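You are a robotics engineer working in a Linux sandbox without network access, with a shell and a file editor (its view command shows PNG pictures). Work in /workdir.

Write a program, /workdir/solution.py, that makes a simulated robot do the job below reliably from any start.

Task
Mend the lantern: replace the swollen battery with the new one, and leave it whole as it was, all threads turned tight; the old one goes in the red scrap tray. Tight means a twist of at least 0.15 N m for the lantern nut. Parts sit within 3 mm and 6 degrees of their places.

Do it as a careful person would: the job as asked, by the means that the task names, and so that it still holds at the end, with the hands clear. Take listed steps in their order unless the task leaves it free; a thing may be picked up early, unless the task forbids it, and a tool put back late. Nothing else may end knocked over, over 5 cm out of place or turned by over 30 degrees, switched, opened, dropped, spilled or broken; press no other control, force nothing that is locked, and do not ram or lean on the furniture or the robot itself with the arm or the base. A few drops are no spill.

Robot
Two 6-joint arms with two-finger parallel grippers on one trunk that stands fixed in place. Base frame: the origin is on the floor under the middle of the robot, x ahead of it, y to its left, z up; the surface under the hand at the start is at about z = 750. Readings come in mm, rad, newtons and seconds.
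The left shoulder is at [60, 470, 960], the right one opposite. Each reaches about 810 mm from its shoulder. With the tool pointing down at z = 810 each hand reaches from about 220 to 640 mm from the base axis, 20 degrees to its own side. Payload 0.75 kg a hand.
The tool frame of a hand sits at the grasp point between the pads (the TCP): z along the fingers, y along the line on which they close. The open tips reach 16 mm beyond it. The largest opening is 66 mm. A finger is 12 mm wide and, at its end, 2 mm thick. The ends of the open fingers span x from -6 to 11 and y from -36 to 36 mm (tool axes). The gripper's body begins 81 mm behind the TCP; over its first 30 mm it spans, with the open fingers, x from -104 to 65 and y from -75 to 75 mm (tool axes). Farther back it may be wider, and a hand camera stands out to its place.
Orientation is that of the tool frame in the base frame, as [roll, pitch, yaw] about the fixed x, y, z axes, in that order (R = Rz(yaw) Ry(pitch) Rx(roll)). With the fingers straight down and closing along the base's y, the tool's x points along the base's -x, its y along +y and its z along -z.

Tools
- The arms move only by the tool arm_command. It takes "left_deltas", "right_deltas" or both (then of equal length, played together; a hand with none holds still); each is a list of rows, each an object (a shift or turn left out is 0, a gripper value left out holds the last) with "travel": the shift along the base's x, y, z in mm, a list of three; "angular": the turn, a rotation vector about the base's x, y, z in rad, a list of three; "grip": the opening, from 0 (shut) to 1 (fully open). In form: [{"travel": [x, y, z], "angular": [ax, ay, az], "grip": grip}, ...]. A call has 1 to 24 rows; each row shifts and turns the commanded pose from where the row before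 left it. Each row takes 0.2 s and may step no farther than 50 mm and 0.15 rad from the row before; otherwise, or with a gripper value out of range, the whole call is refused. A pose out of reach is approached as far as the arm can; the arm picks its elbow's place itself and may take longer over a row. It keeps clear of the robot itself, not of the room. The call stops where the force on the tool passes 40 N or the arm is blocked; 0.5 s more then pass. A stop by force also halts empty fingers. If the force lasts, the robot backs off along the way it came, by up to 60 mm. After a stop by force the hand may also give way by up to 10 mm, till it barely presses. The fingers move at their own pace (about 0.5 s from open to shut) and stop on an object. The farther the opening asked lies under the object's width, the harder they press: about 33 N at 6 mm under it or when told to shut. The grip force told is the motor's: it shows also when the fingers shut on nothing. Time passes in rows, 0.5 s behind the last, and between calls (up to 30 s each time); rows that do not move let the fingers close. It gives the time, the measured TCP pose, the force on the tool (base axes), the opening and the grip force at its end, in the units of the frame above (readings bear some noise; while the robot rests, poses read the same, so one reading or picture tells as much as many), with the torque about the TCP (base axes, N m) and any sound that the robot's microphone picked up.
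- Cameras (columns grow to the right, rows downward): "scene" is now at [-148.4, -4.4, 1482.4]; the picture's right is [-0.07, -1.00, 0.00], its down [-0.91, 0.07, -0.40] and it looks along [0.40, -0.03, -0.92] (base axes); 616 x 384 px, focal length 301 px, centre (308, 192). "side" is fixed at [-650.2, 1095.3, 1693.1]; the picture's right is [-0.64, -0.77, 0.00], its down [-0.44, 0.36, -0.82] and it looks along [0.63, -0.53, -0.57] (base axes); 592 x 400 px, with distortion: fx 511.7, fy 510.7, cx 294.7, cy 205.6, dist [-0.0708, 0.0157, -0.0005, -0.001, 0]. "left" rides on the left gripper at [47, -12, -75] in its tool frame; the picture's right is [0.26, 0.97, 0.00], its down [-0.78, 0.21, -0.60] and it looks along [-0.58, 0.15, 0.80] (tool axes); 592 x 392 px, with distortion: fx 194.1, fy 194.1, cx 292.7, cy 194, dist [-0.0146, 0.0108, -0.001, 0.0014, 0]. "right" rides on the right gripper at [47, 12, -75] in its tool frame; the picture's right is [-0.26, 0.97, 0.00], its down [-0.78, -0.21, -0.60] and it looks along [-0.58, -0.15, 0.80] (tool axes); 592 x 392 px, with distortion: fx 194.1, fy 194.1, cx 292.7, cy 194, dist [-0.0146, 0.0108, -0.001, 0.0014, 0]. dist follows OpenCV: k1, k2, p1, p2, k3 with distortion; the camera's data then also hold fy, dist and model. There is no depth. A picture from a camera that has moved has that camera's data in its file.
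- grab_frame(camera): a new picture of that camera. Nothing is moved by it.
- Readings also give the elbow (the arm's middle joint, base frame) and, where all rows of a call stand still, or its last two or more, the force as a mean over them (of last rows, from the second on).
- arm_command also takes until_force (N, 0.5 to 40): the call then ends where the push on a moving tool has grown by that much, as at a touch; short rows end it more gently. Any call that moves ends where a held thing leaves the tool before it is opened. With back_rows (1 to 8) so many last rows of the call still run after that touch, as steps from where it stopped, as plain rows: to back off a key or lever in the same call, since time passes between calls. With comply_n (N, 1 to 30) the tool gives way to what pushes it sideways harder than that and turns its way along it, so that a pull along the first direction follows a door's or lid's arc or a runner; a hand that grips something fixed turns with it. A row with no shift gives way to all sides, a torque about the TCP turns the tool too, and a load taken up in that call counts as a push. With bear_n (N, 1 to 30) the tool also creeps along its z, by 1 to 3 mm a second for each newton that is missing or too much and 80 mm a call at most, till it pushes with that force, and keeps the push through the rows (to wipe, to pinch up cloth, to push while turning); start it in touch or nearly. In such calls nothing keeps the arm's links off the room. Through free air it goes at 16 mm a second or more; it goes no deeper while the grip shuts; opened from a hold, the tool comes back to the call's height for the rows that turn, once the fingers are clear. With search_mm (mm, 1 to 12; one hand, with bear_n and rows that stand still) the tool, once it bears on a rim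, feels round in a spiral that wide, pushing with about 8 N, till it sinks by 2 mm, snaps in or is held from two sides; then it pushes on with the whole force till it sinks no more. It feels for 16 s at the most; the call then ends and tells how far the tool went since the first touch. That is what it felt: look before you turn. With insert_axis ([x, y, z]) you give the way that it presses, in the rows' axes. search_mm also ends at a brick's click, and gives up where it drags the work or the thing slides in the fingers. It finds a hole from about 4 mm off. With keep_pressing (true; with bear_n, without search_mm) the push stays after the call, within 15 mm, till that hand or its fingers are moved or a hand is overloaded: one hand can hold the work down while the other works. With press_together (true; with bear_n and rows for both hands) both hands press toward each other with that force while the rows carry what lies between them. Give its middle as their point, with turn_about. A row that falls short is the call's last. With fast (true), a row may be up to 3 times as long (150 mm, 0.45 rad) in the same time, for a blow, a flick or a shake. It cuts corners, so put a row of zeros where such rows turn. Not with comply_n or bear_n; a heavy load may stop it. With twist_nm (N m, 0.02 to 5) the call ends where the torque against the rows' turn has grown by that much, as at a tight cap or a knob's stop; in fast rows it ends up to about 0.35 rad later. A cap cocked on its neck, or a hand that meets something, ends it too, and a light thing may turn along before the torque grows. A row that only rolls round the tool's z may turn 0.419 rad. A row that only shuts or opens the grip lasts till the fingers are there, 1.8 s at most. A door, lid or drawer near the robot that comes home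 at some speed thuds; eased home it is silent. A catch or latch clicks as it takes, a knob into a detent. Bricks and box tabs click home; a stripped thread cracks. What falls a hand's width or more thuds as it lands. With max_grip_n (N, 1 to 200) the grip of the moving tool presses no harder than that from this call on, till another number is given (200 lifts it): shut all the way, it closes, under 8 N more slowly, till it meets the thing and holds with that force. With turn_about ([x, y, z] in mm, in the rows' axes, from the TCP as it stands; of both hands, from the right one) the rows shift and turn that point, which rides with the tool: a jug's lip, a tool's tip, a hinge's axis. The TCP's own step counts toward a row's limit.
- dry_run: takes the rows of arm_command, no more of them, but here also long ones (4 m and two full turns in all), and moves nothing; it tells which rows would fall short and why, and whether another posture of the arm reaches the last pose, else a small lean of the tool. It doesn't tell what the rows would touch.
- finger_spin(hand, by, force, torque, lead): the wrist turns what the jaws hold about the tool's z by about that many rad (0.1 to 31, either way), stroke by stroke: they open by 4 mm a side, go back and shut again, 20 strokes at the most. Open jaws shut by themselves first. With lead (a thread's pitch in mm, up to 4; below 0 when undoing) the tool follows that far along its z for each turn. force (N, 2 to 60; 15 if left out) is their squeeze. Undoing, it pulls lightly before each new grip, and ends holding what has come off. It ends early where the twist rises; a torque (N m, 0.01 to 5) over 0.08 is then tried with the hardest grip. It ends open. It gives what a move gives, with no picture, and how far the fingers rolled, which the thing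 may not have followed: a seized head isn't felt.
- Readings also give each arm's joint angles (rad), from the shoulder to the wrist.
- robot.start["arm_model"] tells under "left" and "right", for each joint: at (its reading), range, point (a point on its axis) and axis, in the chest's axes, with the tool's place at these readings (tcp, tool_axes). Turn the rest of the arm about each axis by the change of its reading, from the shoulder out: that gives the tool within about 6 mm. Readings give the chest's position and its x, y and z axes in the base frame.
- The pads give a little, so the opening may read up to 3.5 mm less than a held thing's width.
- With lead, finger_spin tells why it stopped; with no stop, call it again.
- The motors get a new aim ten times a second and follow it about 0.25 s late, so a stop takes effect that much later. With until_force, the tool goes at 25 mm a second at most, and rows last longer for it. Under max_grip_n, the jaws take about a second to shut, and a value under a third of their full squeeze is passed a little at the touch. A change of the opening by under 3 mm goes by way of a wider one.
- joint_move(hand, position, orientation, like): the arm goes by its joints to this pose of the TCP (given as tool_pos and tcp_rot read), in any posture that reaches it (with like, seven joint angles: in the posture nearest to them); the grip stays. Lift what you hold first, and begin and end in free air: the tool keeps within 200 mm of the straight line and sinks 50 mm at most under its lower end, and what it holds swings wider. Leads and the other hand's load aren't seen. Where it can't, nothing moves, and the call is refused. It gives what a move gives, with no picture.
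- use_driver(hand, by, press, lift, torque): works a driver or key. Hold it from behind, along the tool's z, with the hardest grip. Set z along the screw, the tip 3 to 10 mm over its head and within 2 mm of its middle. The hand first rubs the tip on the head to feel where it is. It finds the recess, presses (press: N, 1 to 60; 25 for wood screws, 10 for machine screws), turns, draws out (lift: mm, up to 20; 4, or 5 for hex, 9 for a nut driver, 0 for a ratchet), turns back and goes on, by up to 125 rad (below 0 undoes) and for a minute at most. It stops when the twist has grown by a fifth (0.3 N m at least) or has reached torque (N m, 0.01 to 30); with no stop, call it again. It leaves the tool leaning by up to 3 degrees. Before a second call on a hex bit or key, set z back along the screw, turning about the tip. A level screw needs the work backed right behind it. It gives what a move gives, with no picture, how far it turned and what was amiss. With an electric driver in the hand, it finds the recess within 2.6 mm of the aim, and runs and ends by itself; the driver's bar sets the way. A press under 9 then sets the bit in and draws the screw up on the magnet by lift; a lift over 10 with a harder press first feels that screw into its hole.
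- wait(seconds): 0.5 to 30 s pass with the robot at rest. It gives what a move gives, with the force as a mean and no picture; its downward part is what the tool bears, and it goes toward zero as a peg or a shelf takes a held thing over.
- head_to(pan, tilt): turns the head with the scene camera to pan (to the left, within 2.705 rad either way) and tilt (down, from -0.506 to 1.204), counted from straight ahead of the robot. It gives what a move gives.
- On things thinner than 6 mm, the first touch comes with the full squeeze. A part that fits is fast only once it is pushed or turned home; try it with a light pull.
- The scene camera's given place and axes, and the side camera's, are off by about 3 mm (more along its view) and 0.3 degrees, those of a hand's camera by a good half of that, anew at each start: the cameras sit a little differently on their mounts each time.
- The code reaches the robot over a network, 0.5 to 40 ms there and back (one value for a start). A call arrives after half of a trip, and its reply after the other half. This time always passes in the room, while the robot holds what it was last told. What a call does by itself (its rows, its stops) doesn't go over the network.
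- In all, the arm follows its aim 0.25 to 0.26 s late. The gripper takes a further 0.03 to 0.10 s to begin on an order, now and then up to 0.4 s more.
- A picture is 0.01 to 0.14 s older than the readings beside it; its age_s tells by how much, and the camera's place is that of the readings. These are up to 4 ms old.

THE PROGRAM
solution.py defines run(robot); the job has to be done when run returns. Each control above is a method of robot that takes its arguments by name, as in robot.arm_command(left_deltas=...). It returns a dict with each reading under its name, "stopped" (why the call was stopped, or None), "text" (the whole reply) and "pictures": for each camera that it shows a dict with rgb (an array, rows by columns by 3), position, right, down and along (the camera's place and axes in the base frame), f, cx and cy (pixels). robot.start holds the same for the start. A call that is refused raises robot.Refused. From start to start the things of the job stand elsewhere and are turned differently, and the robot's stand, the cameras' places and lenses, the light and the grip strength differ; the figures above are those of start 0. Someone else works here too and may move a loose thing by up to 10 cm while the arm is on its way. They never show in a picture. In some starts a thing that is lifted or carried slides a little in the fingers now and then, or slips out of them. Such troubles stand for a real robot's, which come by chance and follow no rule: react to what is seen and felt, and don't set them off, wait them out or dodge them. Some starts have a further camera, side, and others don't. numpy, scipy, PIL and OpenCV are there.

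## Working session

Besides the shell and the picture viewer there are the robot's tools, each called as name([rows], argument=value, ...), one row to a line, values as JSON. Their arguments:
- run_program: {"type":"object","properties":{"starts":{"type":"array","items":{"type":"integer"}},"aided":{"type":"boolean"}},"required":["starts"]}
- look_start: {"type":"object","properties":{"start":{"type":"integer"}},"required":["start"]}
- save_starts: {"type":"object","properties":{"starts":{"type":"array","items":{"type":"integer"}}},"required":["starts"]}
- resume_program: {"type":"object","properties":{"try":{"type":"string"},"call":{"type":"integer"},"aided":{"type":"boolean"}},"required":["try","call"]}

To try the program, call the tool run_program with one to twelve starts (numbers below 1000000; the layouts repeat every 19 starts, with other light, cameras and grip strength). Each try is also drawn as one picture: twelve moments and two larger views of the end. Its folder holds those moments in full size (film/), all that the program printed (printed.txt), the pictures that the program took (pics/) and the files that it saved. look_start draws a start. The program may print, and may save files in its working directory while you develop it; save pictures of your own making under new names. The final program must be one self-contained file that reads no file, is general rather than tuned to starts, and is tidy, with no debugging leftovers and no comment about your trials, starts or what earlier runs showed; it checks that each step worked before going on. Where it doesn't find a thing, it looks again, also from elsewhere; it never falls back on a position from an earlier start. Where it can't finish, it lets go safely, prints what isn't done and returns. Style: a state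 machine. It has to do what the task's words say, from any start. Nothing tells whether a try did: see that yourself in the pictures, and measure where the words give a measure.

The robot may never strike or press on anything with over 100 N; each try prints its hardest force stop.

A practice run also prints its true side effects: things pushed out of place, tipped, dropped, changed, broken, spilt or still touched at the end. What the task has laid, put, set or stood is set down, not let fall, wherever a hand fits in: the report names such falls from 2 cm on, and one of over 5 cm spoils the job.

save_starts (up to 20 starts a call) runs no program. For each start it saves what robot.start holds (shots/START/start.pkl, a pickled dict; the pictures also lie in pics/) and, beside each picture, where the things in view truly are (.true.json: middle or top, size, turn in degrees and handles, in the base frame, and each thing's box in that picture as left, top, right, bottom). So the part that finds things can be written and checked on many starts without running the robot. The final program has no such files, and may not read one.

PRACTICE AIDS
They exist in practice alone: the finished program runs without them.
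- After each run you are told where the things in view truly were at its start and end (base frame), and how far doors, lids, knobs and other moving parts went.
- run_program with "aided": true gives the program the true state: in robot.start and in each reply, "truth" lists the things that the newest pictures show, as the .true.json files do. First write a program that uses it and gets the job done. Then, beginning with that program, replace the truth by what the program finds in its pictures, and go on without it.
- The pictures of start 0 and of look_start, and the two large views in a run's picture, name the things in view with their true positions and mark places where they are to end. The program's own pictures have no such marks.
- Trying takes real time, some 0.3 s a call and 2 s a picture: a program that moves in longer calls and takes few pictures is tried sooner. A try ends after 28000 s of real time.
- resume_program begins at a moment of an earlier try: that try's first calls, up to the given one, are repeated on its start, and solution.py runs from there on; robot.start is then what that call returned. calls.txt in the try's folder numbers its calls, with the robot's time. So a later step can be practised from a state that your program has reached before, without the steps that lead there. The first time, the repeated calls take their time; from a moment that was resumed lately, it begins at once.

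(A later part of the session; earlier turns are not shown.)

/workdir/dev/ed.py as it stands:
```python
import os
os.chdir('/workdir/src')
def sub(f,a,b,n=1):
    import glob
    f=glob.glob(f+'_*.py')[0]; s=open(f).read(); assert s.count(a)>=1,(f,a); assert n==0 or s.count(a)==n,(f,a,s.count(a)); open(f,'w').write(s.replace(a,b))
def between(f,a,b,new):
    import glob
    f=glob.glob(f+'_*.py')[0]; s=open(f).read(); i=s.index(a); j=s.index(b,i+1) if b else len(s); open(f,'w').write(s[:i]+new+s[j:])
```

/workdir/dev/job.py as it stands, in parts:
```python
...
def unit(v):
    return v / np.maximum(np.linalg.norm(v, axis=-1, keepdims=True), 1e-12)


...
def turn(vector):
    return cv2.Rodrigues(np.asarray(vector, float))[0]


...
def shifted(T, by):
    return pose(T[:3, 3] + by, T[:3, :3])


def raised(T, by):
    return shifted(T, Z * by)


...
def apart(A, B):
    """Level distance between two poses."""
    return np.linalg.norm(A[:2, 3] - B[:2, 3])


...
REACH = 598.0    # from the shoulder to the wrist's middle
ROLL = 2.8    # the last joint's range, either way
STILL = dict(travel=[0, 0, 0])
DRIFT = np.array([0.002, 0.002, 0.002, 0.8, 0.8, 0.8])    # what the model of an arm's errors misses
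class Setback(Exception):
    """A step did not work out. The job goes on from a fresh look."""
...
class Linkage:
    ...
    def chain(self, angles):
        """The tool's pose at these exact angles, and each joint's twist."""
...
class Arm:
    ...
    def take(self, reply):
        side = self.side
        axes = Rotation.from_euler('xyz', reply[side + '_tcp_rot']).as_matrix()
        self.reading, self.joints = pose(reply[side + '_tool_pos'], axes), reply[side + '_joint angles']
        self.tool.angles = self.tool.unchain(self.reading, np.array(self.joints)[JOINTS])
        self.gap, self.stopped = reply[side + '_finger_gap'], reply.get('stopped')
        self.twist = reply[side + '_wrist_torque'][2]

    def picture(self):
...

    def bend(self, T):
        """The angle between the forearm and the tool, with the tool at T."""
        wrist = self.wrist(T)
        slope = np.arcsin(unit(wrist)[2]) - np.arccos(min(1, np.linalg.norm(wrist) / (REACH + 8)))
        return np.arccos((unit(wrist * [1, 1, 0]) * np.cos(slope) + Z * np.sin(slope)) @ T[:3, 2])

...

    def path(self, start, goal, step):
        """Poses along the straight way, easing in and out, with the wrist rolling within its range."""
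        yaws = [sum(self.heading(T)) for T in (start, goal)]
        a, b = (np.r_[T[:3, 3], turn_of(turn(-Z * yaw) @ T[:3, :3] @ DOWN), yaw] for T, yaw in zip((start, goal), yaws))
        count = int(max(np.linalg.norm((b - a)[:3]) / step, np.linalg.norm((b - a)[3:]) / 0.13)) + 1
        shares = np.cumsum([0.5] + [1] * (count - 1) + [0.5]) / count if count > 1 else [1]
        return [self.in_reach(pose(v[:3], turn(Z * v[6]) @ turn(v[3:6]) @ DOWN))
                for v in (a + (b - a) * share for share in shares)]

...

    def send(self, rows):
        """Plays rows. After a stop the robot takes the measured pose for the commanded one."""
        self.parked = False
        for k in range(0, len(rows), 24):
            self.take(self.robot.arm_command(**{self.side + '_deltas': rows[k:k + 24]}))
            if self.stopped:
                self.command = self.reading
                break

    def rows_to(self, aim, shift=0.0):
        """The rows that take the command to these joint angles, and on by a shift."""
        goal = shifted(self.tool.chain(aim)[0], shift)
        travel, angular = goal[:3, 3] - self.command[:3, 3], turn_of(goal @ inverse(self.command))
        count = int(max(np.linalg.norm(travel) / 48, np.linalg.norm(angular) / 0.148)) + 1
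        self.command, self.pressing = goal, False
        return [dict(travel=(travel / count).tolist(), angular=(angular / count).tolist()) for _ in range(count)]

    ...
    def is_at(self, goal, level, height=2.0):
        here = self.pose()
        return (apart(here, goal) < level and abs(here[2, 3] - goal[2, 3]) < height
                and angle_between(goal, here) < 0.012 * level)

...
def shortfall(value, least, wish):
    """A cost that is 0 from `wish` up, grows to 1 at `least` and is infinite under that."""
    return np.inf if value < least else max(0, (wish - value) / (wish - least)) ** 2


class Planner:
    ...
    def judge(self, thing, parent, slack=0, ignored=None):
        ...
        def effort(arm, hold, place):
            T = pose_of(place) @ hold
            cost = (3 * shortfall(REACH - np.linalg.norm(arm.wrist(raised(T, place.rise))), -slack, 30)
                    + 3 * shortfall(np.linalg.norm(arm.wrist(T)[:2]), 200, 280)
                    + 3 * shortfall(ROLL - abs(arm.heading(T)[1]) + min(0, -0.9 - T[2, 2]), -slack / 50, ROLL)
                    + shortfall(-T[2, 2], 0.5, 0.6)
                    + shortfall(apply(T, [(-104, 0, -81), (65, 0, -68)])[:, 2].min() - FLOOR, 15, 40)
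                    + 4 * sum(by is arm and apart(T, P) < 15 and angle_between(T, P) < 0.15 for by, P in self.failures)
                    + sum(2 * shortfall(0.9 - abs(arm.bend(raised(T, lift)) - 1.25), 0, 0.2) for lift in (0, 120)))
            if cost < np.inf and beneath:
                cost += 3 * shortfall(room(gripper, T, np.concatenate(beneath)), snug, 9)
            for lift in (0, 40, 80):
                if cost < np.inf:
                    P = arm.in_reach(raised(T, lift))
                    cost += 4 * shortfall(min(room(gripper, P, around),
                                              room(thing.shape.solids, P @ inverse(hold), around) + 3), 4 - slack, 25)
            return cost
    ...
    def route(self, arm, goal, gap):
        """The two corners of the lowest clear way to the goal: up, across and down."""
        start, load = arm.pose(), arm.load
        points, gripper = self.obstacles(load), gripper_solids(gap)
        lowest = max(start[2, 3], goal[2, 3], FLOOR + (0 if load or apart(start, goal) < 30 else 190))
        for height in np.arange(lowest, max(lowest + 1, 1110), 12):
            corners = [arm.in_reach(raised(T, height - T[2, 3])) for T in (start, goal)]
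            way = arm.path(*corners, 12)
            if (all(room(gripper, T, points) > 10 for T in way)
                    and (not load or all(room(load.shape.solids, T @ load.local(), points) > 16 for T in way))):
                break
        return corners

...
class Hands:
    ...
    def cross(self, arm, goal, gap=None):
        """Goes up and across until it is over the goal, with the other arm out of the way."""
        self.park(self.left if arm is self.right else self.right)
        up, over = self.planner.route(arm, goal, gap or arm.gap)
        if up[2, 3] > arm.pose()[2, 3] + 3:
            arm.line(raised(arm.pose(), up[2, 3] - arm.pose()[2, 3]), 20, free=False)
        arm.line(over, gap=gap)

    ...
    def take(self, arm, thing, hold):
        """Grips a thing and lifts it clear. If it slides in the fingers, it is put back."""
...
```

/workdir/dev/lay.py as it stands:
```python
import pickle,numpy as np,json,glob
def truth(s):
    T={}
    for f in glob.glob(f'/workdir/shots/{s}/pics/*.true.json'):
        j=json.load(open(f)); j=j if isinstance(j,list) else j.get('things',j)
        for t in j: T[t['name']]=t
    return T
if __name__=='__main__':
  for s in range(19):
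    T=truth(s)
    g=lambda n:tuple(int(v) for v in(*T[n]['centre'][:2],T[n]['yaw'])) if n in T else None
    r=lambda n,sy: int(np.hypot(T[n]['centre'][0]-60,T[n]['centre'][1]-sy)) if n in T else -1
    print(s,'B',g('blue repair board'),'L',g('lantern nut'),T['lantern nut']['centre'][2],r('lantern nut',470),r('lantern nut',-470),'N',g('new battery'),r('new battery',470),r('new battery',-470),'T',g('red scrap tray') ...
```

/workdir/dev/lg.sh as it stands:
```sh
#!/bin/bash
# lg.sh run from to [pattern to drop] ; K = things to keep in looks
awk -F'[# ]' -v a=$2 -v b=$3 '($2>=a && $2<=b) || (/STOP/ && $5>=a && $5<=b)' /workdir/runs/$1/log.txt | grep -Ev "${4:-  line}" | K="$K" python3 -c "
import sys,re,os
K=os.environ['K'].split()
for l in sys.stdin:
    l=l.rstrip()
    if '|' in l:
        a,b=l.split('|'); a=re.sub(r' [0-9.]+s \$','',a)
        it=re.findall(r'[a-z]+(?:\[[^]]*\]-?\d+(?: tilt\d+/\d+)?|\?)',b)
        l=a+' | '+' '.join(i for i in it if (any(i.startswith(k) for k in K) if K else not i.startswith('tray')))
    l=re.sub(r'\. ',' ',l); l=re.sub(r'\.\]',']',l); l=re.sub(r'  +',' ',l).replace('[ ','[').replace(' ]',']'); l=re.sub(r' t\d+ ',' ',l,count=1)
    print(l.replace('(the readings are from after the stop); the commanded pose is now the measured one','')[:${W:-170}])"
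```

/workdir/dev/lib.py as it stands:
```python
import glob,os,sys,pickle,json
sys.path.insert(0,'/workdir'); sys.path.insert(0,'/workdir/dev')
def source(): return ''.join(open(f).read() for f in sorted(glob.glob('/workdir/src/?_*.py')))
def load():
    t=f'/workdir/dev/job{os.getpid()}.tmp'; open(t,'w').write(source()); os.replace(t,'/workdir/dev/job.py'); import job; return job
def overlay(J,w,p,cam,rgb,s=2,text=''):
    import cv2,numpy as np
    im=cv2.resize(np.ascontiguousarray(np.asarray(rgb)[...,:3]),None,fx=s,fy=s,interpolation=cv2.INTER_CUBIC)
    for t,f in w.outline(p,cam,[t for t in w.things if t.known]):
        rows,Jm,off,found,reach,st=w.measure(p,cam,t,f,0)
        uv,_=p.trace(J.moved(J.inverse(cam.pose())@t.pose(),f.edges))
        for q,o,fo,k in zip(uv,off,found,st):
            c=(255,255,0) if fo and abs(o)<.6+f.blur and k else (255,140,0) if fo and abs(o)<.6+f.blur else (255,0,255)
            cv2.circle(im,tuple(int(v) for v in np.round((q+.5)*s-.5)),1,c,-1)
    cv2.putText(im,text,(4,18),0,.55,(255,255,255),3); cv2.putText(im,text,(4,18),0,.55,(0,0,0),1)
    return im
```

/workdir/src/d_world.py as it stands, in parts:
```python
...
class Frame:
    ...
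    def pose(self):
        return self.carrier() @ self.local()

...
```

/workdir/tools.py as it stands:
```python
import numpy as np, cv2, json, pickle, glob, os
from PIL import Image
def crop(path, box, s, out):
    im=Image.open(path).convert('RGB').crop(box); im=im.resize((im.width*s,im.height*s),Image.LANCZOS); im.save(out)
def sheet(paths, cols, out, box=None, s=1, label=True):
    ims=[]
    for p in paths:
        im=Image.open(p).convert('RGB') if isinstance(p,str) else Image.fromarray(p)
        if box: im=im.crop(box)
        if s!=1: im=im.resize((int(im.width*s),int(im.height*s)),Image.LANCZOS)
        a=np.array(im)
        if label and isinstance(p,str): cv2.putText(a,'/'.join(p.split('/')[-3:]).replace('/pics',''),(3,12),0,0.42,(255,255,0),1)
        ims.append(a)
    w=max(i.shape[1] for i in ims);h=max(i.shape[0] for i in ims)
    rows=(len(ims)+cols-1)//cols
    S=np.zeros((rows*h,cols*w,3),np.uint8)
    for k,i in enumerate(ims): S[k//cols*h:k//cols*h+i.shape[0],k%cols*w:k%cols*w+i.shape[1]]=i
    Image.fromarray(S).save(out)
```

```bash
cd /workdir; sed -n 236,247p runs/027_start47/raw.txt | cut -c1-300; sed -n 310,345p runs/027_start47/raw.txt | cut -c1-260; K="new" W=200 dev/lg.sh 027_start47 398 440 XXX; grep -n -A3 -E "^ *(320|399|400) " runs/027_start47/calls.txt | cut -c1-600 | head -30
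```

```text
#306 r n15 d[ 66.4 368.    7.6] a[ 238. -318. 1197.] -> [366.7, -65.0, 1099.4] j[ 862  281 1115  157 1379 -328] g43.2 F[-7.7, -9.3, -6.8] T-0.07 
#308 r n12 d[   6.4   -0.7 -274.2] a[-10.  -1. -22.] -> [372.7, -64.3, 831.4] j[ 860  506 1700  257  574 -506] g43.2 F[1.9, 0.4, 4.1] T0.08 
#310 r n1 d[ 4.5  2.5 13.3] a[ 15. -21.  -3.] -> [373.3, -64.3, 832.4] j[ 857  506 1696  262  579 -513] g43.2 F[-4.5, -3.5, -1.2] T0.02 
#311 r n1 d[0. 0. 0.] a[0. 0. 0.] -> [373.5, -64.2, 832.7] j[ 857  506 1696  262  581 -513] g43.2 F[-4.2, -3.7, -1.8] T-0.02 
#312 r n11 d[ -2.   -3.1 139.2] a[ 19. -14.   6.] -> [375.0, -67.3, 961.1] j[ 850  311 1541  183  918 -412] g43.2 F[1.2, 0.0, -6.0] T-0.04 
#313 r n7 d[  0.4  -4.9 123.2] a[-27.  19.   1.] -> [376.2, -70.4, 1100.5] j[ 845  278 1121  147 1363 -342] g43.2 F[-8.8, -8.7, -6.4] T-0.06 
#314 r n12 d[ -92.8 -364.9   -0.6] a[ -171.   332. -1213.] -> [288.0, -434.9, 1102.5] j[ 134 -426 1848   23 1702  171] g43.2 F[6.8, 1.5, 3.5] T-0.05 
#320 r n12 d[ 65.6 256.4   6.5] a[-189.  277. 1199.] -> [359.8, -191.5, 1101.1] j[ 798  457  822 -122 2190 -375] g43.2 F[-9.9, -9.7, -8.3] T0.02 SHORT time: 474.5
left_tool_pos: [300.0, 429.8, 1097.3]
left_tcp_rot: [3.136, -0.008, 3.141]
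left_force: [-0.3, -0.3, -0.1]
left_wrist_torque: [0.01, -0.01, -0.04]
#392 r n6 d[-4.4  3.2 -5.6] a[ 0.  0. 10.] -> [348.6, -62.8, 780.7] j[ 857  613 1710  463  572 2176] g21.2 F[-7.7, -12.4, 13.5] T0.13 
#393 r n6 d[ 1.8  0.9 -5.3] a[ 4. -8. -4.] -> [350.8, -60.1, 780.1] j[ 857  618 1709  478  557 2162] g21.2 F[-13.3, -16.1, 19.7] T-0.01 
#395 r n1 d[ -3.7 -11.6  14.9] a[-14.  -3. -59.] -> [347.8, -68.6, 780.7] j[ 862  593 1749  436  531 2251] g21.2 F[6.9, 10.2, 2.4] T0.0 
#396 r n1 d[0. 0. 0.] a[0. 0. 0.] -> [347.7, -68.9, 780.7] j[ 862  592 1751  436  529 2251] g43.2 F[0.4, 0.5, -0.1] T0.07 
#397 r n7 d[ 0.9 -5.5 58. ] a[  3. -23. -56.] -> [343.8, -82.4, 825.4] j[ 864  466 1780  314  623 2428] g43.2 F[0.5, -0.5, -5.6] T-0.08 
#399 r n24 d[ -2.7 -27.7  -3.7] a[-283. -691. 2700.] -> [342.4, -107.5, 826.2] j[ 902  340 2119  220   77 -105] g43.2 F[3.5, 6.2, -4.1] T0.07 SHORT time: 563.1
left_tool_pos: [300.0, 429.8, 1097.2]
left_tcp_rot: [3.137, -0.01, 3.14]
left_force: [-0.3, -0.5, 0.0]
left_wrist_torque: [-0.02, -0.01, 0.01]
left_finger_gap: 43.2
left_gripper_force: 0.2
#400 r n6 d[  1.1   3.1 -15.1] a[131. -53. 442.] -> [342.7, -107.0, 826.7] j[ 895  339 2124  475   68 -367] g43.2 F[3.2, 4.6, -2.1] T0.03 SHORT time: 564.3
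left_tool_pos: [300.0, 429.8, 1097.2]
left_tcp_rot: [3.137, -0.01, 3.14]
left_force: [0.8, 0.5, 0.6]
left_wrist_torque: [0.01, -0.01, -0.02]
left_finger_gap: 43.2
left_gripper_force: 0.1
l
#402 r n5 d[ -7.6 -17.    5. ] a[-136.  140. -597.] -> [343.2, -108.2, 826.4] j[ 895  339 2124  394   66 -272] g43.2 F[2.5, 5.1, -3.7] T-0.08 SHORT time: 565.4
left_tool_pos: [300.0, 429.8, 1097.2]
left_tcp_rot: [3.137, -0.01, 3.14]
left_force: [0.5, 0.8, -0.1]
left_wrist_torque: [-0.01, 0.03, -0.03]
left_finger_gap: 43.2
left_gripper_force: 0.1

#403 r n1 d[0. 0. 0.] a[0. 0. 0.] -> [343.2, -108.3, 826.3] j[ 895  339 2126  391   66 -272] g43.2 F[3.3, 4.1, -4.1] T-0.07 
#404 r n11 d[  0.3  -3.9 146.4] a[ 18. -18. -17.] -> [345.1, -113.6, 966.2] j[ 894   31 1986   17  499  115] g43.2 F[0.4, -0.8, -6.7] T0.0 
#405 r n7 d[ -4.3 -11.5 144.3] a[  3.  -8. -18.] -> [345.8, -121.3, 1111.2] j[ 885  -89 1634   -2  963  134] g43.2 F[0.4, 0.4, -5.1] T0.03 
#406 r n11 d[ -48.5 -316.4  -25.2] a[-291.  607. -795.] -> [292.8, -436.3, 1102.3] j[ 140 -386 1817    5 1731  183] g43.2 F[-4.6, -0.5, -5.4] T0.02 
#410 r n15 d[ 40.1 343.1   7. ] a[ 511. -520. 1444.] -> [338.1, -89.6, 1098.5] j[ 733    2 1634  620  983 -916] g43.2 F[-6.6, -4.9, -4.0] T-0.11 
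#412 r n12 d[   3.9   -2.1 -284. ] a[ -6.  -2. -31.] -> [342.7, -92.3, 822.0] j[  731   436  2077  1592   483 -2121] g43.2 F[1.1, 1.6, 3.1] T-0.05 
#414 r n2 d[12.4  9.  28.9] a[ 47. -39.  13.] -> [348.5, -85.8, 831.4] j[  724   435  2044  1546   506 -2073] g43.2 F[-0.6, 1.0, -6.1] T-0.16 
#415 r n2 d[-11.   -0.1  -6.5] a[-13.  19.  -4.] -> [343.9, -83.4, 830.3] j[  737   435  2047  1546   501 -2063] g43.2 F[6.4, 4.4, -5.2] T0.18 
#398 look r [349.4 -77.4 823.5] y-100.4 t19.3 g43.2 | new[5.1 6.1 0]-180 tilt90/90
#398 plan new battery ('right', 'lean 0.80', '[370.6 -49.9 756] y-134.9 t0.0') 0.4s
#400 line r [350.2 -86.2 823.8] err [-3 -14.7 2.4] [-119 111 -579] F [3.2, 4.6, -2.1]
#401 look r [347.6 -101.2 825.9] y48.6 t35.6 g43.2 | new[5.2 6.6 0]1 tilt90/90
#401 SETBACK fit_new_battery Setback('the goal has moved')
#401 RECOVER
#403 grip 43.2 -> 43.2
#404 line r [348 -102.3 956] err [3.4 -4.7 10.1] [0 -13 -26] F [0.4, -0.8, -6.7]
#405 line r [351.4 -107 1100] err [2.4 -7.7 11.4] [5 -13 -25] F [0.4, 0.4, -5.1]
#406 line r [300 -430 1100] err [2.4 -4.5 3.2] [-18 13 -14] F [-4.6, -0.5, -5.4]
#409 look head | new[3.9 4.9 0]-0 tilt90/90
#409 STATE fit_new_battery
#409 plan new battery ('right', 'lean 0.80', '[370.4 -49.9 756] y45.1 t0.0') 0.5s
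#410 line r [349 -87.4 1099.8] err [-2.8 3.3 -3.6] [-3 1 25] F [-6.6, -4.9, -4.0]
#411 look r [344.5 -83.8 1096.3] y84.5 t44.1 g43.2 | 
#412 line r [349 -87.4 823.8] err [-3.7 -1.1 -5.2] [-8 -6 14] F [1.1, 1.6, 3.1]
#413 look r [345.7 -90.3 817.9] y83.8 t43.7 g43.2 | new[4.9 5 0]0 tilt90/90
#414 line r [350.1 -87.3 823.8] err [1.6 3.7 3.5] [11 -7 17] F [-0.6, 1.0, -6.1]
#415 line r [350.1 -87.3 823.8] err [-3 6.1 2.4] [7 -1 20] F [6.4, 4.4, -5.2]
#416 line r [350.1 -87.3 823.8] err [0.8 0.6 1.9] [3 -8 4] F [5.9, 6.1, -5.7]
#417 line r [350.1 -87.3 805.8] err [-2.3 2 -4.3] [2 3 10] F [-4.3, -3.5, 4.4]
#418 line r [350.1 -87.3 800.3] err [-1.7 0.2 -4.9] [-5 5 7] F [-2.4, -0.9, 1.2]
#419 line r [350.1 -87.3 794.8] err [-1.6 -1.7 -6.1] [-10 7 5] F [-2.3, -2.1, 4.5]
#420 line r [350.1 -87.3 789.3] err [-5.1 3 -4] [-6 -1 18] F [-4.5, -5.0, 4.0]
#421 line r [350.1 -87.3 783.8] err [-1.3 2.1 -2.1] [1 2 8] F [1.4, 1.4, 2.6]
#421 lower 22.0..0.0 -> -2.1
#422 look r [349.1 -85.2 781.6] y83.7 t44.2 g43.2 | new[5.3 6.4 0]1 tilt90/90
#423 line r [350.7 -86 783.8] err [4.1 4 2.2] [7 -15 18] F [-1.0, 0.0, -5.8]
#424 line r [350.7 -86 783.8] err [-1.6 4.2 0.3] [6 -2 11] F [5.2, 4.0, -6.6]
#425 line r [350.7 -86 783.8] err [1.3 0.4 -0.4] [4 -9 11] F [5.5, 5.4, -6.1]
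#426 line r [350.7 -86 783.8] err [-3.5 2.2 -1.7] [-4 -4 19] F [3.4, 2.8, -5.8]
#427 line r [350.7 -86 783.8] err [-0.2 0.4 -1] [-1 -1 3] F [3.7, 3.4, -5.8]
#428 grip 0 -> 21.2
#429 line r [350.9 -85.7 803] err [0.1 1.7 -0.4] [-1 -1 12] F [2.2, 0.7, -5.8]
#430 look r [350.8 -84 802.8] y84.5 t44.1 g21.2 | new[5.2 5.7 -0.5]1 tilt90/90
#430 plan new battery ('right', 'lean 0.79', '[360.4 -29.9 756] y0.1 t0.0') 0.4s
#431 line r [350.8 -84 822.9] err [-0.6 -0.1 -1] [-9 -3 10] F [-1.1, -0.8, -6.5]
#433 line r [360.5 -40.1 822.9] err [-4.2 1.4 -2.5] [-3 0 16] F [8.1, 6.2, -6.9]
#434 look r [356.6 -38.1 820.3] y-89.5 t45.2 g21.2 | new[5.4 6.4 0.5]-0 tilt1/0
#435 line r [360.5 -40.6 822.7] err [-0.1 0.2 1] [2 3 4] F [0.6, 0.5, -7.1]
#436 line r [360.5 -40.6 817.7] err [-2.3 0.4 -6.9] [-12 4 7] F [-5.7, -5.7, 3.5]
#437 line r [360.5 -40.6 812.7] err [-0.4 -0.5 0.7] [-3 -1 7] F [5.6, 6.5, -6.4]
#438 line r [360.5 -40.6 807.7] err [-2.6 0.3 -4.3] [-10 3 6] F [-4.9, -7.2, 3.8]
#439 line r [360.5 -40.6 802.7] err [-1.8 1.5 0.1] [2 1 8] F [-8.0, -6.8, 9.1]
#440 line r [360.5 -40.6 797.7] err [-0.6 3 4.8] [13 -5 6] F [-2.8, -5.0, 13.4]
#440 lower 20.0..-10.0 -> -0.2
320:320 474.5 s arm_command
321-321 474.5 s grab_frame
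322-322 478.0 s arm_command
323-323 478.0 s grab_frame
--
399:399 563.1 s arm_command
400:400 564.3 s arm_command
401-401 564.3 s grab_frame
402-402 565.4 s arm_command
403-403 566.1 s arm_command
```

```bash
cd /workdir; grep -c SHORT runs/*/raw.txt | grep -v ":0"; grep -rhi -E "short|reach" runs/*/printed.txt | cut -c1-400 | sort | uniq -c | sort -rn | head -20; ls runs/027_start47; ls runs | wc -l
```

```text
runs/023_start40/raw.txt:21
runs/027_start30/raw.txt:1
runs/027_start36/raw.txt:1
runs/027_start42/raw.txt:1
runs/027_start44/raw.txt:1
runs/027_start47/raw.txt:5
      2 900 604 every row is in reach
      2 900 600 every row is in reach
      2 900 595 every row is in reach
      2 900 590 every row is in reach
      2 900 580 every row is in reach
      2 1000 604 every row is in reach
      2 1000 600 every row is in reach
      2 1000 595 every row is in reach
      2 1000 590 every row is in reach
      2 1000 580 every row is in reach
      1 {'lantern base': {'name': 'lantern base', 'centre': [302.0, 204.0, 830.0], 'size': [100.0, 60.0, 149.0], 'yaw': -92.0, 'tilt': 0, 'foot_top_z': [756.0, 905.0]}, 'new battery': {'name': 'new battery', 'centre': [334.0, -16.0, 788.0], 'size': [22.0, 34.0, 64.0], 'yaw': -118.0, 'tilt': 0, 'foot_top_z': [756.0, 820.0]}, 'lantern deck': {'name': 'lantern deck', 'centre': [303.0, 204.0, 845.0], 'size': 
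      1 {'lantern base': {'name': 'lantern base', 'centre': [278.0, 178.0, 830.0], 'size': [100.0, 60.0, 149.0], 'yaw': 96.0, 'tilt': 0, 'foot_top_z': [756.0, 905.0]}, 'new battery': {'name': 'new battery', 'centre': [277.0, 13.0, 788.0], 'size': [22.0, 34.0, 64.0], 'yaw': -97.0, 'tilt': 0, 'foot_top_z': [756.0, 820.0]}, 'lantern deck': {'name': 'lantern deck', 'centre': [362.0, 255.0, 795.0], 'size': [10
      1 left hand would fall short: row 1 (row 1: the arm is stretched; short by 216.0 mm and 0.0 rad; no clear posture reaches the last pose from here)
      1   File "/workdir/dev/job.py", line 1296, in reach_round
      1     self.reach_round(arm, thing, hold)
calls.txt
ck_0000_survey.pkl
ck_0013_unscrew_nut.pkl
ck_0129_remove_globe.pkl
ck_0158_remove_deck.pkl
ck_0189_find_old_battery.pkl
ck_0193_scrap_old_battery.pkl
ck_0274_fit_new_battery.pkl
ck_0305_fit_new_battery.pkl
ck_0319_fit_new_battery.pkl
ck_0409_fit_new_battery.pkl
ck_0474_fit_new_battery.pkl
ck_0515_fit_deck.pkl
ck_0562_fit_globe.pkl
ck_0596_fit_globe.pkl
film
film.png
log.txt
ov
pics
printed.txt
raw.txt
solution.py
views.pkl
64
```

```bash
cd /workdir; for r in 023_start40 027_start30 027_start36 027_start42 027_start44; do echo == $r; grep SHORT runs/$r/raw.txt | cut -c1-200 | head -5; done; grep -rn "short" runs/02[456]*/printed.txt | cut -c1-500 | head
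```

```text
== 023_start40
#258 l n9 d[  10.7    2.2 -204.4] a[ 10. -55.  57.] -> [235.7, 143.9, 832.6] j[1438  353 2133 -974  915 -876] g42.8 F[0.7, -3.0, 4.3] T0.17 SHORT time: 396.1
#287 l n5 d[  1.7  -4.8 -15. ] a[-13.  -7.   3.] -> [232.4, 142.8, 826.3] j[1429  354 2136 -951  876 -899] g42.8 F[1.9, -3.7, 3.4] T0.32 SHORT time: 421.8
#288 l n11 d[ 0.1  0.1 -5.3] a[ 0. -2.  0.] -> [231.9, 145.0, 826.2] j[1429  349 2147 -955  871 -918] g42.8 F[-3.0, 8.7, 6.4] T-0.06 SHORT time: 424.1
#301 l n11 d[  10.2   11.6 -279.6] a[ 32. -53.  94.] -> [230.4, 145.4, 828.1] j[1431  344 2140 -932  883 -923] g42.8 F[0.0, -3.3, 3.8] T0.15 SHORT time: 448.9
#330 l n5 d[  0.5   0.9 -17.6] a[ 1. -5.  2.] -> [231.6, 141.8, 825.1] j[1428  354 2138 -946  866 -927] g42.8 F[2.3, -3.2, 4.7] T0.16 SHORT time: 474.4
== 027_start30
#284 r n8 d[-23.1 -32.4 140.2] a[ -5.   7. -12.] -> [328.1, -101.1, 1038.1] j[ 977  696  637 -101 2185 -274] g43.0 F[-11.0, -16.8, -8.8] T-0.01 SHORT time: 383.2
== 027_start36
#240 r n7 d[-38.3 -65.8 141.4] a[ 11. -10.  17.] -> [279.9, -96.4, 1096.8] j[1028  538  686   28 2189  -96] g42.8 F[10.0, 17.5, 8.2] T0.0 SHORT time: 341.3
== 027_start42
#241 r n7 d[  2.2  -2.3 124.4] a[-38.  17.  34.] -> [317.7, -115.8, 1089.0] j[ 984  567  670 -115 2192 -445] g42.6 F[-10.5, -15.4, -9.8] T0.07 SHORT time: 342.1
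== 027_start44
#309 l n13 d[-40.9 -13.   31.1] a[ 493.  278. -140.] -> [414.6, 89.7, 992.5] j[ 843  934  309  -70 2103 -255] g33.3 F[1.0, -0.9, 2.0] T-0.04 SHORT time: 429.2
```

```bash
cd /workdir; cat > solution.py <<'E'
import numpy as np
def run(robot):
    def go(rows,tag,side='right'):
        r=robot.arm_command(**{side+'_deltas':rows})
        extra=[l for l in r['text'].splitlines() if not l.startswith(('left_','right_','time','chest','head'))]
        print(tag,r[side+'_tool_pos'],r[side+'_tcp_rot'],r[side+'_joint angles'],r['stopped'],extra,[k for k in r if not k.startswith(('left_','right_'))])
    S=dict(travel=[0,0,0])
    r=robot.joint_move(hand='right',position=[300,-100,950],orientation=[np.pi,0,np.pi]); print(r['right_tool_pos'],r['right_joint angles'])
    go([S,S],'still')
    go([dict(angular=[0,0.1,0])]*3+[S],'tilt')
    go([dict(travel=[0,0,-20])]*2+[S],'down')
    go([dict(travel=[0,0,20])]*2+[S],'up')
    go([dict(travel=[0,0,30])]*8+[S],'up 240')
    go([S,S],'still')
    go([dict(travel=[0,0,-30])]*8+[S],'down 240')
    go([S,S],'still')
    r=robot.joint_move(hand='right',position=[400,-300,900],orientation=[np.pi,0,np.pi]); print(r['right_tool_pos'],r['right_joint angles'])
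    go([dict(travel=[40,0,0])]*8+[S],'out 320')
    go([S,S],'still')
    go([dict(travel=[-40,0,0])]*8+[S],'in 320')
    r=robot.joint_move(hand='right',position=[400,-300,900],orientation=[np.pi,0,np.pi]); print(r['right_tool_pos'],r['right_joint angles'])
    go([dict(travel=[40,0,0])]*8+[dict(travel=[-40,0,0])]*8+[S],'out and in 320')
    go([dict(angular=[0,0,.4])]*10+[S],'roll 4')
    go([dict(angular=[0,0,-.4])]*10+[S],'roll -4')
E
```

```text
(no output)
```

run_program(starts=[47], aided=true)

```text
start 47: the program ran to its end; ended at 26 s after 17 calls; force stops 0; side effects: none; picture: runs/028_start47/film.png
truly, at the start (base frame, mm): lantern base middle [402.0, 46.0, 830.0], turned -56.0 degrees; new battery middle [368.0, -116.0, 788.0], turned 0.0 degrees; lantern deck middle [403.0, 46.0, 845.0], turned -56.0 degrees; lantern globe middle [403.0, 46.0, 864.0], turned -56.0 degrees; lantern nut middle [403.0, 46.0, 906.0], turned -56.0 degrees; red scrap tray inside top [443.0, -321.0, 754.0], turned -74.0 degrees; red scrap tray middle [443.0, -321.0, 765.0], turned -74.0 degrees; blue repair board middle [425.0, 4.0, 754.0], turned -90.0 degrees; tweezers middle [579.0, -128.0, 755.0], turned 76.0 degrees; tweezer leaf middle [581.0, -141.0, 754.0], turned to -0.0 degrees (shut 0.0, open 4.0); lantern leaflet middle [428.0, 474.0, 883.0], turned -88.0 degrees; red probe lead middle [605.0, -38.0, 753.0]; empty bulb housing middle [650.0, -372.0, 769.0], turned 71.0 degrees; red tester clip middle [634.0, 102.0, 755.0], turned -98.0 degrees; red test probe middle [644.0, -54.0, 755.0], turned 97.0 degrees; black tester clip middle [646.0, 160.0, 755.0], turned -56.0 degrees
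truly, at the end (base frame, mm): lantern base middle [402.0, 46.0, 830.0], turned -56.0 degrees; new battery middle [368.0, -116.0, 788.0], turned 0.0 degrees; lantern deck middle [403.0, 46.0, 845.0], turned -56.0 degrees; lantern globe middle [403.0, 46.0, 864.0], turned -56.0 degrees; lantern nut middle [403.0, 46.0, 906.0], turned -56.0 degrees; red scrap tray inside top [443.0, -321.0, 754.0], turned -74.0 degrees; empty bulb housing middle [650.0, -372.0, 769.0], turned 71.0 degrees; desoldering pump middle [706.0, -275.0, 763.0], turned -173.0 degrees; tweezer leaf middle [581.0, -141.0, 754.0], turned to -0.0 degrees (shut 0.0, open 4.0); tweezers middle [579.0, -128.0, 755.0], turned 76.0 degrees; pump plunger middle [799.0, -264.0, 765.0], slid to -0.0 (shut 0.0, open 40.0); red scrap tray middle [443.0, -321.0, 765.0], turned -74.0 degrees; teal sponge middle [747.0, -486.0, 783.0]; thread seal tape spool middle [711.0, -80.0, 763.0], turned -90.0 degrees; bottle cap middle [816.0, -492.0, 913.0], turned -90.0 degrees; red test probe middle [644.0, -54.0, 755.0], turned 97.0 degrees
truly, parts that move: tweezer leaf turns from 0 (shut) to 4 (open) degrees: -0 at the start, -0 to -0 on the way, -0 at the end; iron strip switch turns from -12 (shut) to 12 (open) degrees: -12 at the start, -12 to -12 on the way, -12 at the end; pump plunger slides from 0 (shut) to 40 (open) mm: -0 at the start, -0 to -0 on the way, -0 at the end
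.293] None ['right hand out of reach, approached as far as the arm can: row 6 (row 6: the arm is stretched; short by 14.0 mm and 0.0 rad)', "right joints allow a turn about the tool's z of: [2.618, -3.316]"] ['stopped', 'text', 'time', 'right hand out of reach, approached as far as the arm can', "right joints allow a turn about the tool's z of", 'chest position', 'chest axes', 'head pan, tilt', 'truth', 'pictures']
still [622.5, -299.3, 889.1] [-3.138, -0.018, -3.14] [0.295, 1.121, 0.0, 0.276, 0.002, 1.765, 0.293] None ["right joints allow a turn about the tool's z of: [2.618, -3.316]"] ['stopped', 'text', 'time', "right joints allow a turn about the tool's z of", 'chest position', 'chest axes', 'head pan, tilt', 'truth', 'pictures']
in 320 [304.4, -302.4, 890.1] [-3.128, -0.026, 3.14] [0.599, -0.014, 0.0, 2.19, 0.005, 0.995, 0.597] None ["right joints allow a turn about the tool's z of: [2.443, -3.665]"] ['stopped', 'text', 'time', "right joints allow a turn about the tool's z of", 'chest position', 'chest axes', 'head pan, tilt', 'truth', 'pictures']
[395.3, -300.8, 895.9] [0.466, 0.195, 0.0, 1.888, 0.002, 1.072, 0.463]
out and in 320 [622.0, -297.2, 890.1] [-3.136, -0.016, -3.14] [0.298, 1.134, 0.0, 0.244, 0.0, 1.78, 0.297] None ['right hand out of reach, approached as far as the arm can: row 6 (row 6: the arm is stretched; short by 12.0 mm and 0.0 rad)', "right joints allow a turn about the tool's z of: [2.618, -3.316]"] ['stopped', 'text', 'time', 'right hand out of reach, approached as far as the arm can', "right joints allow a turn about the tool's z of", 'chest position', 'chest axes', 'head pan, tilt', 'truth', 'pictures']
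roll 4 [622.1, -301.9, 881.7] [3.109, 0.007, -1.142] [0.29, 1.141, 0.0, 0.258, 0.002, 1.775, -1.71] None ['right hand out of reach, approached as far as the arm can: row 6 (row 6: the arm is stretched; short by 3.0 mm and 0.401 rad)', "right joints allow a turn about the tool's z of: [4.712, -1.222]"] ['stopped', 'text', 'time', 'right hand out of reach, approached as far as the arm can', "right joints allow a turn about the tool's z of", 'chest position', 'chest axes', 'head pan, tilt', 'truth', 'pictures']
roll -4 [621.9, -303.0, 878.3] [-3.113, 0.026, 1.148] [0.29, 1.143, 0.0, 0.269, -0.002, 1.768, 2.283] None ["right joints allow a turn about the tool's z of: [0.698, -5.236]"] ['stopped', 'text', 'time', "right joints allow a turn about the tool's z of", 'chest position', 'chest axes', 'head pan, tilt', 'truth', 'pictures']
```

```bash
cd /workdir; cut -c1-330 runs/028_start47/printed.txt | sed "s/\['stopped.*//"
```

```text
[300.5, -101.3, 948.7] [0.991, 0.321, 0.0, 1.511, 0.003, 1.314, 0.993]
still [300.3, -101.1, 948.1] [-3.14, -0.003, 3.14] [0.993, 0.321, 0.0, 1.511, 0.002, 1.312, 0.995] None ["right joints allow a turn about the tool's z of: [1.92, -4.014]"] 
tilt [297.5, -102.2, 943.8] [-3.126, -0.302, 3.138] [0.895, 0.447, 0.0, 1.36, 0.227, 1.539, 0.866] None ["right joints allow a turn about the tool's z of: [2.094, -3.84]"] 
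down [299.1, -101.8, 907.1] [-3.133, -0.299, -3.141] [0.892, 0.483, 0.0, 1.428, 0.229, 1.433, 0.836] None ["right joints allow a turn about the tool's z of: [2.094, -3.84]"] 
up [298.1, -103.4, 928.1] [-3.1, -0.326, 3.131] [0.892, 0.483, 0.0, 1.361, 0.229, 1.538, 0.86] None ["right joints allow a turn about the tool's z of: [2.094, -3.84]"] 
up 240 [301.6, -101.5, 1123.0] [-3.129, -0.304, 3.136] [0.888, 0.546, 0.0, 0.583, 0.283, 2.197, 1.035] None ['right hand out of reach, approached as far as the arm can: row 7 (row 7: joint 5 at its end (1 is at the shoulder); short by 32.0 mm and 0.0 rad)', "right joints allow a turn about the tool's z of: [1.92, -4.014]"] ['sto
still [301.3, -101.1, 1123.0] [-3.131, -0.307, 3.138] [0.888, 0.546, 0.0, 0.583, 0.286, 2.197, 1.035] None ["right joints allow a turn about the tool's z of: [1.92, -4.014]"] 
down 240 [301.0, -100.8, 885.5] [-3.138, -0.302, 3.138] [0.888, 0.515, 0.0, 1.45, 0.236, 1.377, 0.82] None ["right joints allow a turn about the tool's z of: [2.094, -3.84]"] 
still [300.9, -100.9, 885.1] [-3.136, -0.302, 3.138] [0.888, 0.517, 0.0, 1.452, 0.236, 1.377, 0.82] None ["right joints allow a turn about the tool's z of: [2.094, -3.84]"] 
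[397.0, -298.8, 887.2] [0.468, 0.232, 0.0, 1.869, 0.005, 1.079, 0.464]
out 320 [622.4, -299.2, 889.0] [-3.138, -0.019, -3.14] [0.295, 1.119, 0.0, 0.279, 0.002, 1.763, 0.293] None ['right hand out of reach, approached as far as the arm can: row 6 (row 6: the arm is stretched; short by 14.0 mm and 0.0 rad)', "right joints allow a turn about the tool's z of: [2.618, -3.316]"] 
still [622.5, -299.3, 889.1] [-3.138, -0.018, -3.14] [0.295, 1.121, 0.0, 0.276, 0.002, 1.765, 0.293] None ["right joints allow a turn about the tool's z of: [2.618, -3.316]"] 
in 320 [304.4, -302.4, 890.1] [-3.128, -0.026, 3.14] [0.599, -0.014, 0.0, 2.19, 0.005, 0.995, 0.597] None ["right joints allow a turn about the tool's z of: [2.443, -3.665]"] 
[395.3, -300.8, 895.9] [0.466, 0.195, 0.0, 1.888, 0.002, 1.072, 0.463]
out and in 320 [622.0, -297.2, 890.1] [-3.136, -0.016, -3.14] [0.298, 1.134, 0.0, 0.244, 0.0, 1.78, 0.297] None ['right hand out of reach, approached as far as the arm can: row 6 (row 6: the arm is stretched; short by 12.0 mm and 0.0 rad)', "right joints allow a turn about the tool's z of: [2.618, -3.316]"] 
roll 4 [622.1, -301.9, 881.7] [3.109, 0.007, -1.142] [0.29, 1.141, 0.0, 0.258, 0.002, 1.775, -1.71] None ['right hand out of reach, approached as far as the arm can: row 6 (row 6: the arm is stretched; short by 3.0 mm and 0.401 rad)', "right joints allow a turn about the tool's z of: [4.712, -1.222]"] 
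roll -4 [621.9, -303.0, 878.3] [-3.113, 0.026, 1.148] [0.29, 1.143, 0.0, 0.269, -0.002, 1.768, 2.283] None ["right joints allow a turn about the tool's z of: [0.698, -5.236]"] 
```

```bash
cd /workdir; cp -r src src_v6; cd dev; cat > /tmp/e1.py <<'E'
from ed import *
sub('e',"""ROLL = 2.8    # the last joint's range, either way
""","""BEND = 2.08    # the greatest angle between the forearm and the tool
ROLL = 2.8    # the last joint's range, either way
""")
sub('e',"""        self.twist = reply[side + '_wrist_torque'][2]
""","""        self.twist, self.fell_short = reply[side + '_wrist_torque'][2], 'out of reach' in reply.get('text', '')
""")
between('e',"    def bend(self, T):","    def path(self",'''    def forearm(self, T):
        """The forearm's direction, with the tool at T."""
        wrist = self.wrist(T)
        slope = np.arcsin(unit(wrist)[2]) - np.arccos(min(1, np.linalg.norm(wrist) / (REACH + 8)))
        return unit(wrist * [1, 1, 0]) * np.cos(slope) + Z * np.sin(slope)

    def bend(self, T):
        return np.arccos(self.forearm(T) @ T[:3, 2])

    def drawn_in(self, T):
        x, y, z = self.wrist(T)
        return shifted(T, np.array([x, y, 0]) * min(0, np.sqrt(REACH ** 2 - z ** 2) / np.hypot(x, y) - 1))

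    def in_reach(self, T):
        """The pose, drawn level towards the shoulder and turned towards the forearm as far as the joints need it."""
        T = self.drawn_in(T)
        ease = unit(np.cross(T[:3, 2], self.forearm(T))) * max(0, self.bend(T) - BEND)
        return self.drawn_in(pose(T[:3, 3], turn(ease) @ T[:3, :3]))

''')
between('e',"    def send(self, rows):","    def rows_to(",'''    def send(self, rows):
        """Plays rows. The robot's command stays where a row fell short, or at the measured pose after a stop."""
        self.parked = False
        for k in range(0, len(rows), 24):
            before = self.tool.angles
            self.take(self.robot.arm_command(**{self.side + '_deltas': rows[k:k + 24]}))
            if self.stopped or self.fell_short:
                lag = self.lag(np.sign(self.tool.angles - before))
                self.command = self.reading if self.stopped else self.tool.chain(self.tool.angles + lag)[0]
                break

''')
sub('e',"""        if self.stopped:
            raise Setback(f'the {self.side} arm was stopped: {self.stopped}')
        if free:
""","""        if self.stopped or self.fell_short and not self.is_at(self.in_reach(goal), 15, 15):
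            raise Setback(f'the {self.side} arm did not get there: {self.stopped or "out of reach"}')
        if free and not self.fell_short:
""")
sub('f',"""                    + sum(2 * shortfall(0.9 - abs(arm.bend(raised(T, lift)) - 1.25), 0, 0.2) for lift in (0, 120)))
""","""                    + 2 * shortfall(arm.bend(T), 0.35, 0.55)
                    + 2 * shortfall(BEND - arm.bend(raised(T, max(place.rise, 60))), 0, 0.25))
""")
sub('f',"""FLOOR + (0 if load or apart(start, goal) < 30 else 190))""","""FLOOR + (0 if load or arm.is_at(goal, 30, np.inf) else 190))""")
E
python /tmp/e1.py; grep -n "bend\|in_reach" /workdir/src/*; sed -n 1,60p /workdir/dev/t_plan.py
```

```text
/workdir/src/e_arm.py:144:    def bend(self, T):
/workdir/src/e_arm.py:150:    def in_reach(self, T):
/workdir/src/e_arm.py:161:        return [self.in_reach(pose(v[:3], turn(Z * v[6]) @ turn(v[3:6]) @ DOWN))
/workdir/src/e_arm.py:213:            if not self.is_at(self.in_reach(goal), level):
/workdir/src/f_plan.py:69:                    + sum(2 * shortfall(0.9 - abs(arm.bend(raised(T, lift)) - 1.25), 0, 0.2) for lift in (0, 120)))
/workdir/src/f_plan.py:74:                    P = arm.in_reach(raised(T, lift))
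/workdir/src/f_plan.py:161:            corners = [arm.in_reach(raised(T, height - T[2, 3])) for T in (start, goal)]
/workdir/src/g_hands.py:66:        self.cross(arm, arm.in_reach(goal), FULL_GAP)
/workdir/src/g_hands.py:67:        arm.line(arm.in_reach(goal))
/workdir/src/g_hands.py:162:            was_near = arm.is_at(arm.in_reach(aim), 4 * level, 6)
from lib import *
J=load(); from job import *
import time
from lay import truth
np.set_printoptions(linewidth=200,suppress=True,precision=0)
ims=[]
for s in map(int,sys.argv[1:] or range(19)):
    class Rb: start=pickle.load(open(f'/workdir/shots/{s}/start.pkl','rb'))
    T=truth(s); j=Job(Rb); w=j.world; P=j.planner
    h=j.head; p=Picture(Rb.start['pictures']['scene']); h.anchor=p.given
    for t in (w.board,w.tray): w.locate(p,h,t,True)
    for t,n in ((w.base,'lantern nut'),(w.new,'new battery')): t.put(upright((*T[n]['centre'][:2],756),np.radians(T[n]['yaw'])),SLIDING)
    j.right.parked=True; P.leaflet=w.find_leaflet(p,h)
    im=np.full((300,460,3),255,np.uint8); ims.append(im)
    def draw(t,c=(255,0,0)):
        pts=t.points() if t is not w.board else apply(t.pose(),[[210,105,0],[210,-105,0],[-210,-105,0],[-210,105,0]])
        q=apply(inverse(pose(w.board.pose()[:3,3])),pts); cv2.polylines(im,[cv2.convexHull(np.c_[230-q[:,1],150-q[:,0]].astype(np.int32))],True,c,1)
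    for t in (w.board,w.base,w.new): draw(t,(0,0,0))
    cv2.putText(im,str(s),(5,20),0,.6,(0,0,0))
    out=[f"wall {P.leaflet:.0f}"]; t0=time.time()
    def carry(thing,places,next_arm=None):
        m=places() and P.move(thing,P.holds(thing,[j.place_of(thing)]),places(),next_arm,0)
        if not m: return False
        thing.put(m.place.local,SEATED,m.place.parent); out.append(f"{thing.name.split()[-1][:3] if 'batt' not in thing.name else thing.name[:3]}:{m.arm.side[0]}{np.arcsin(m.hold[2,0]):.1f}{'n' if abs(m.hold[0,1])>.9 and 'batt' in thing.name else ''}"+(f"{pose_of(m.place)[:2,3]}" if not m.place.parent else '>'))
        if not m.place.parent: draw(thing)
        for a in j.arms: a.parked=a is not m.arm
        return True
    j.carry=carry
    try:
        a,lo,hi=j.wrench(); out.append(f'sweep {hi-lo:.1f}')
        j.set_aside(w.nut,(w.old,w.deck,w.globe)); j.remove_globe(); j.remove_deck()
        j.seats[w.old]=j.seats[w.new]=Place(upright((-27,0,5)),w.base,LIP+3); w.old.put(upright((-27,0,5)),SEATED,w.base)
        j.scrap_old_battery(); j.fit_new_battery(); j.fit_deck(); j.fit_globe()
    except Setback as e: out.append('FAIL '+str(e))
    print(s,*out,f'{time.time()-t0:.0f}s',flush=True)
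from tools import sheet; sheet(ims,4,'/workdir/v/a.png',s=.8)Traceback (most recent call last):
  File "/tmp/e1.py", line 1, in <module>
    from ed import *
ModuleNotFoundError: No module named 'ed'
```

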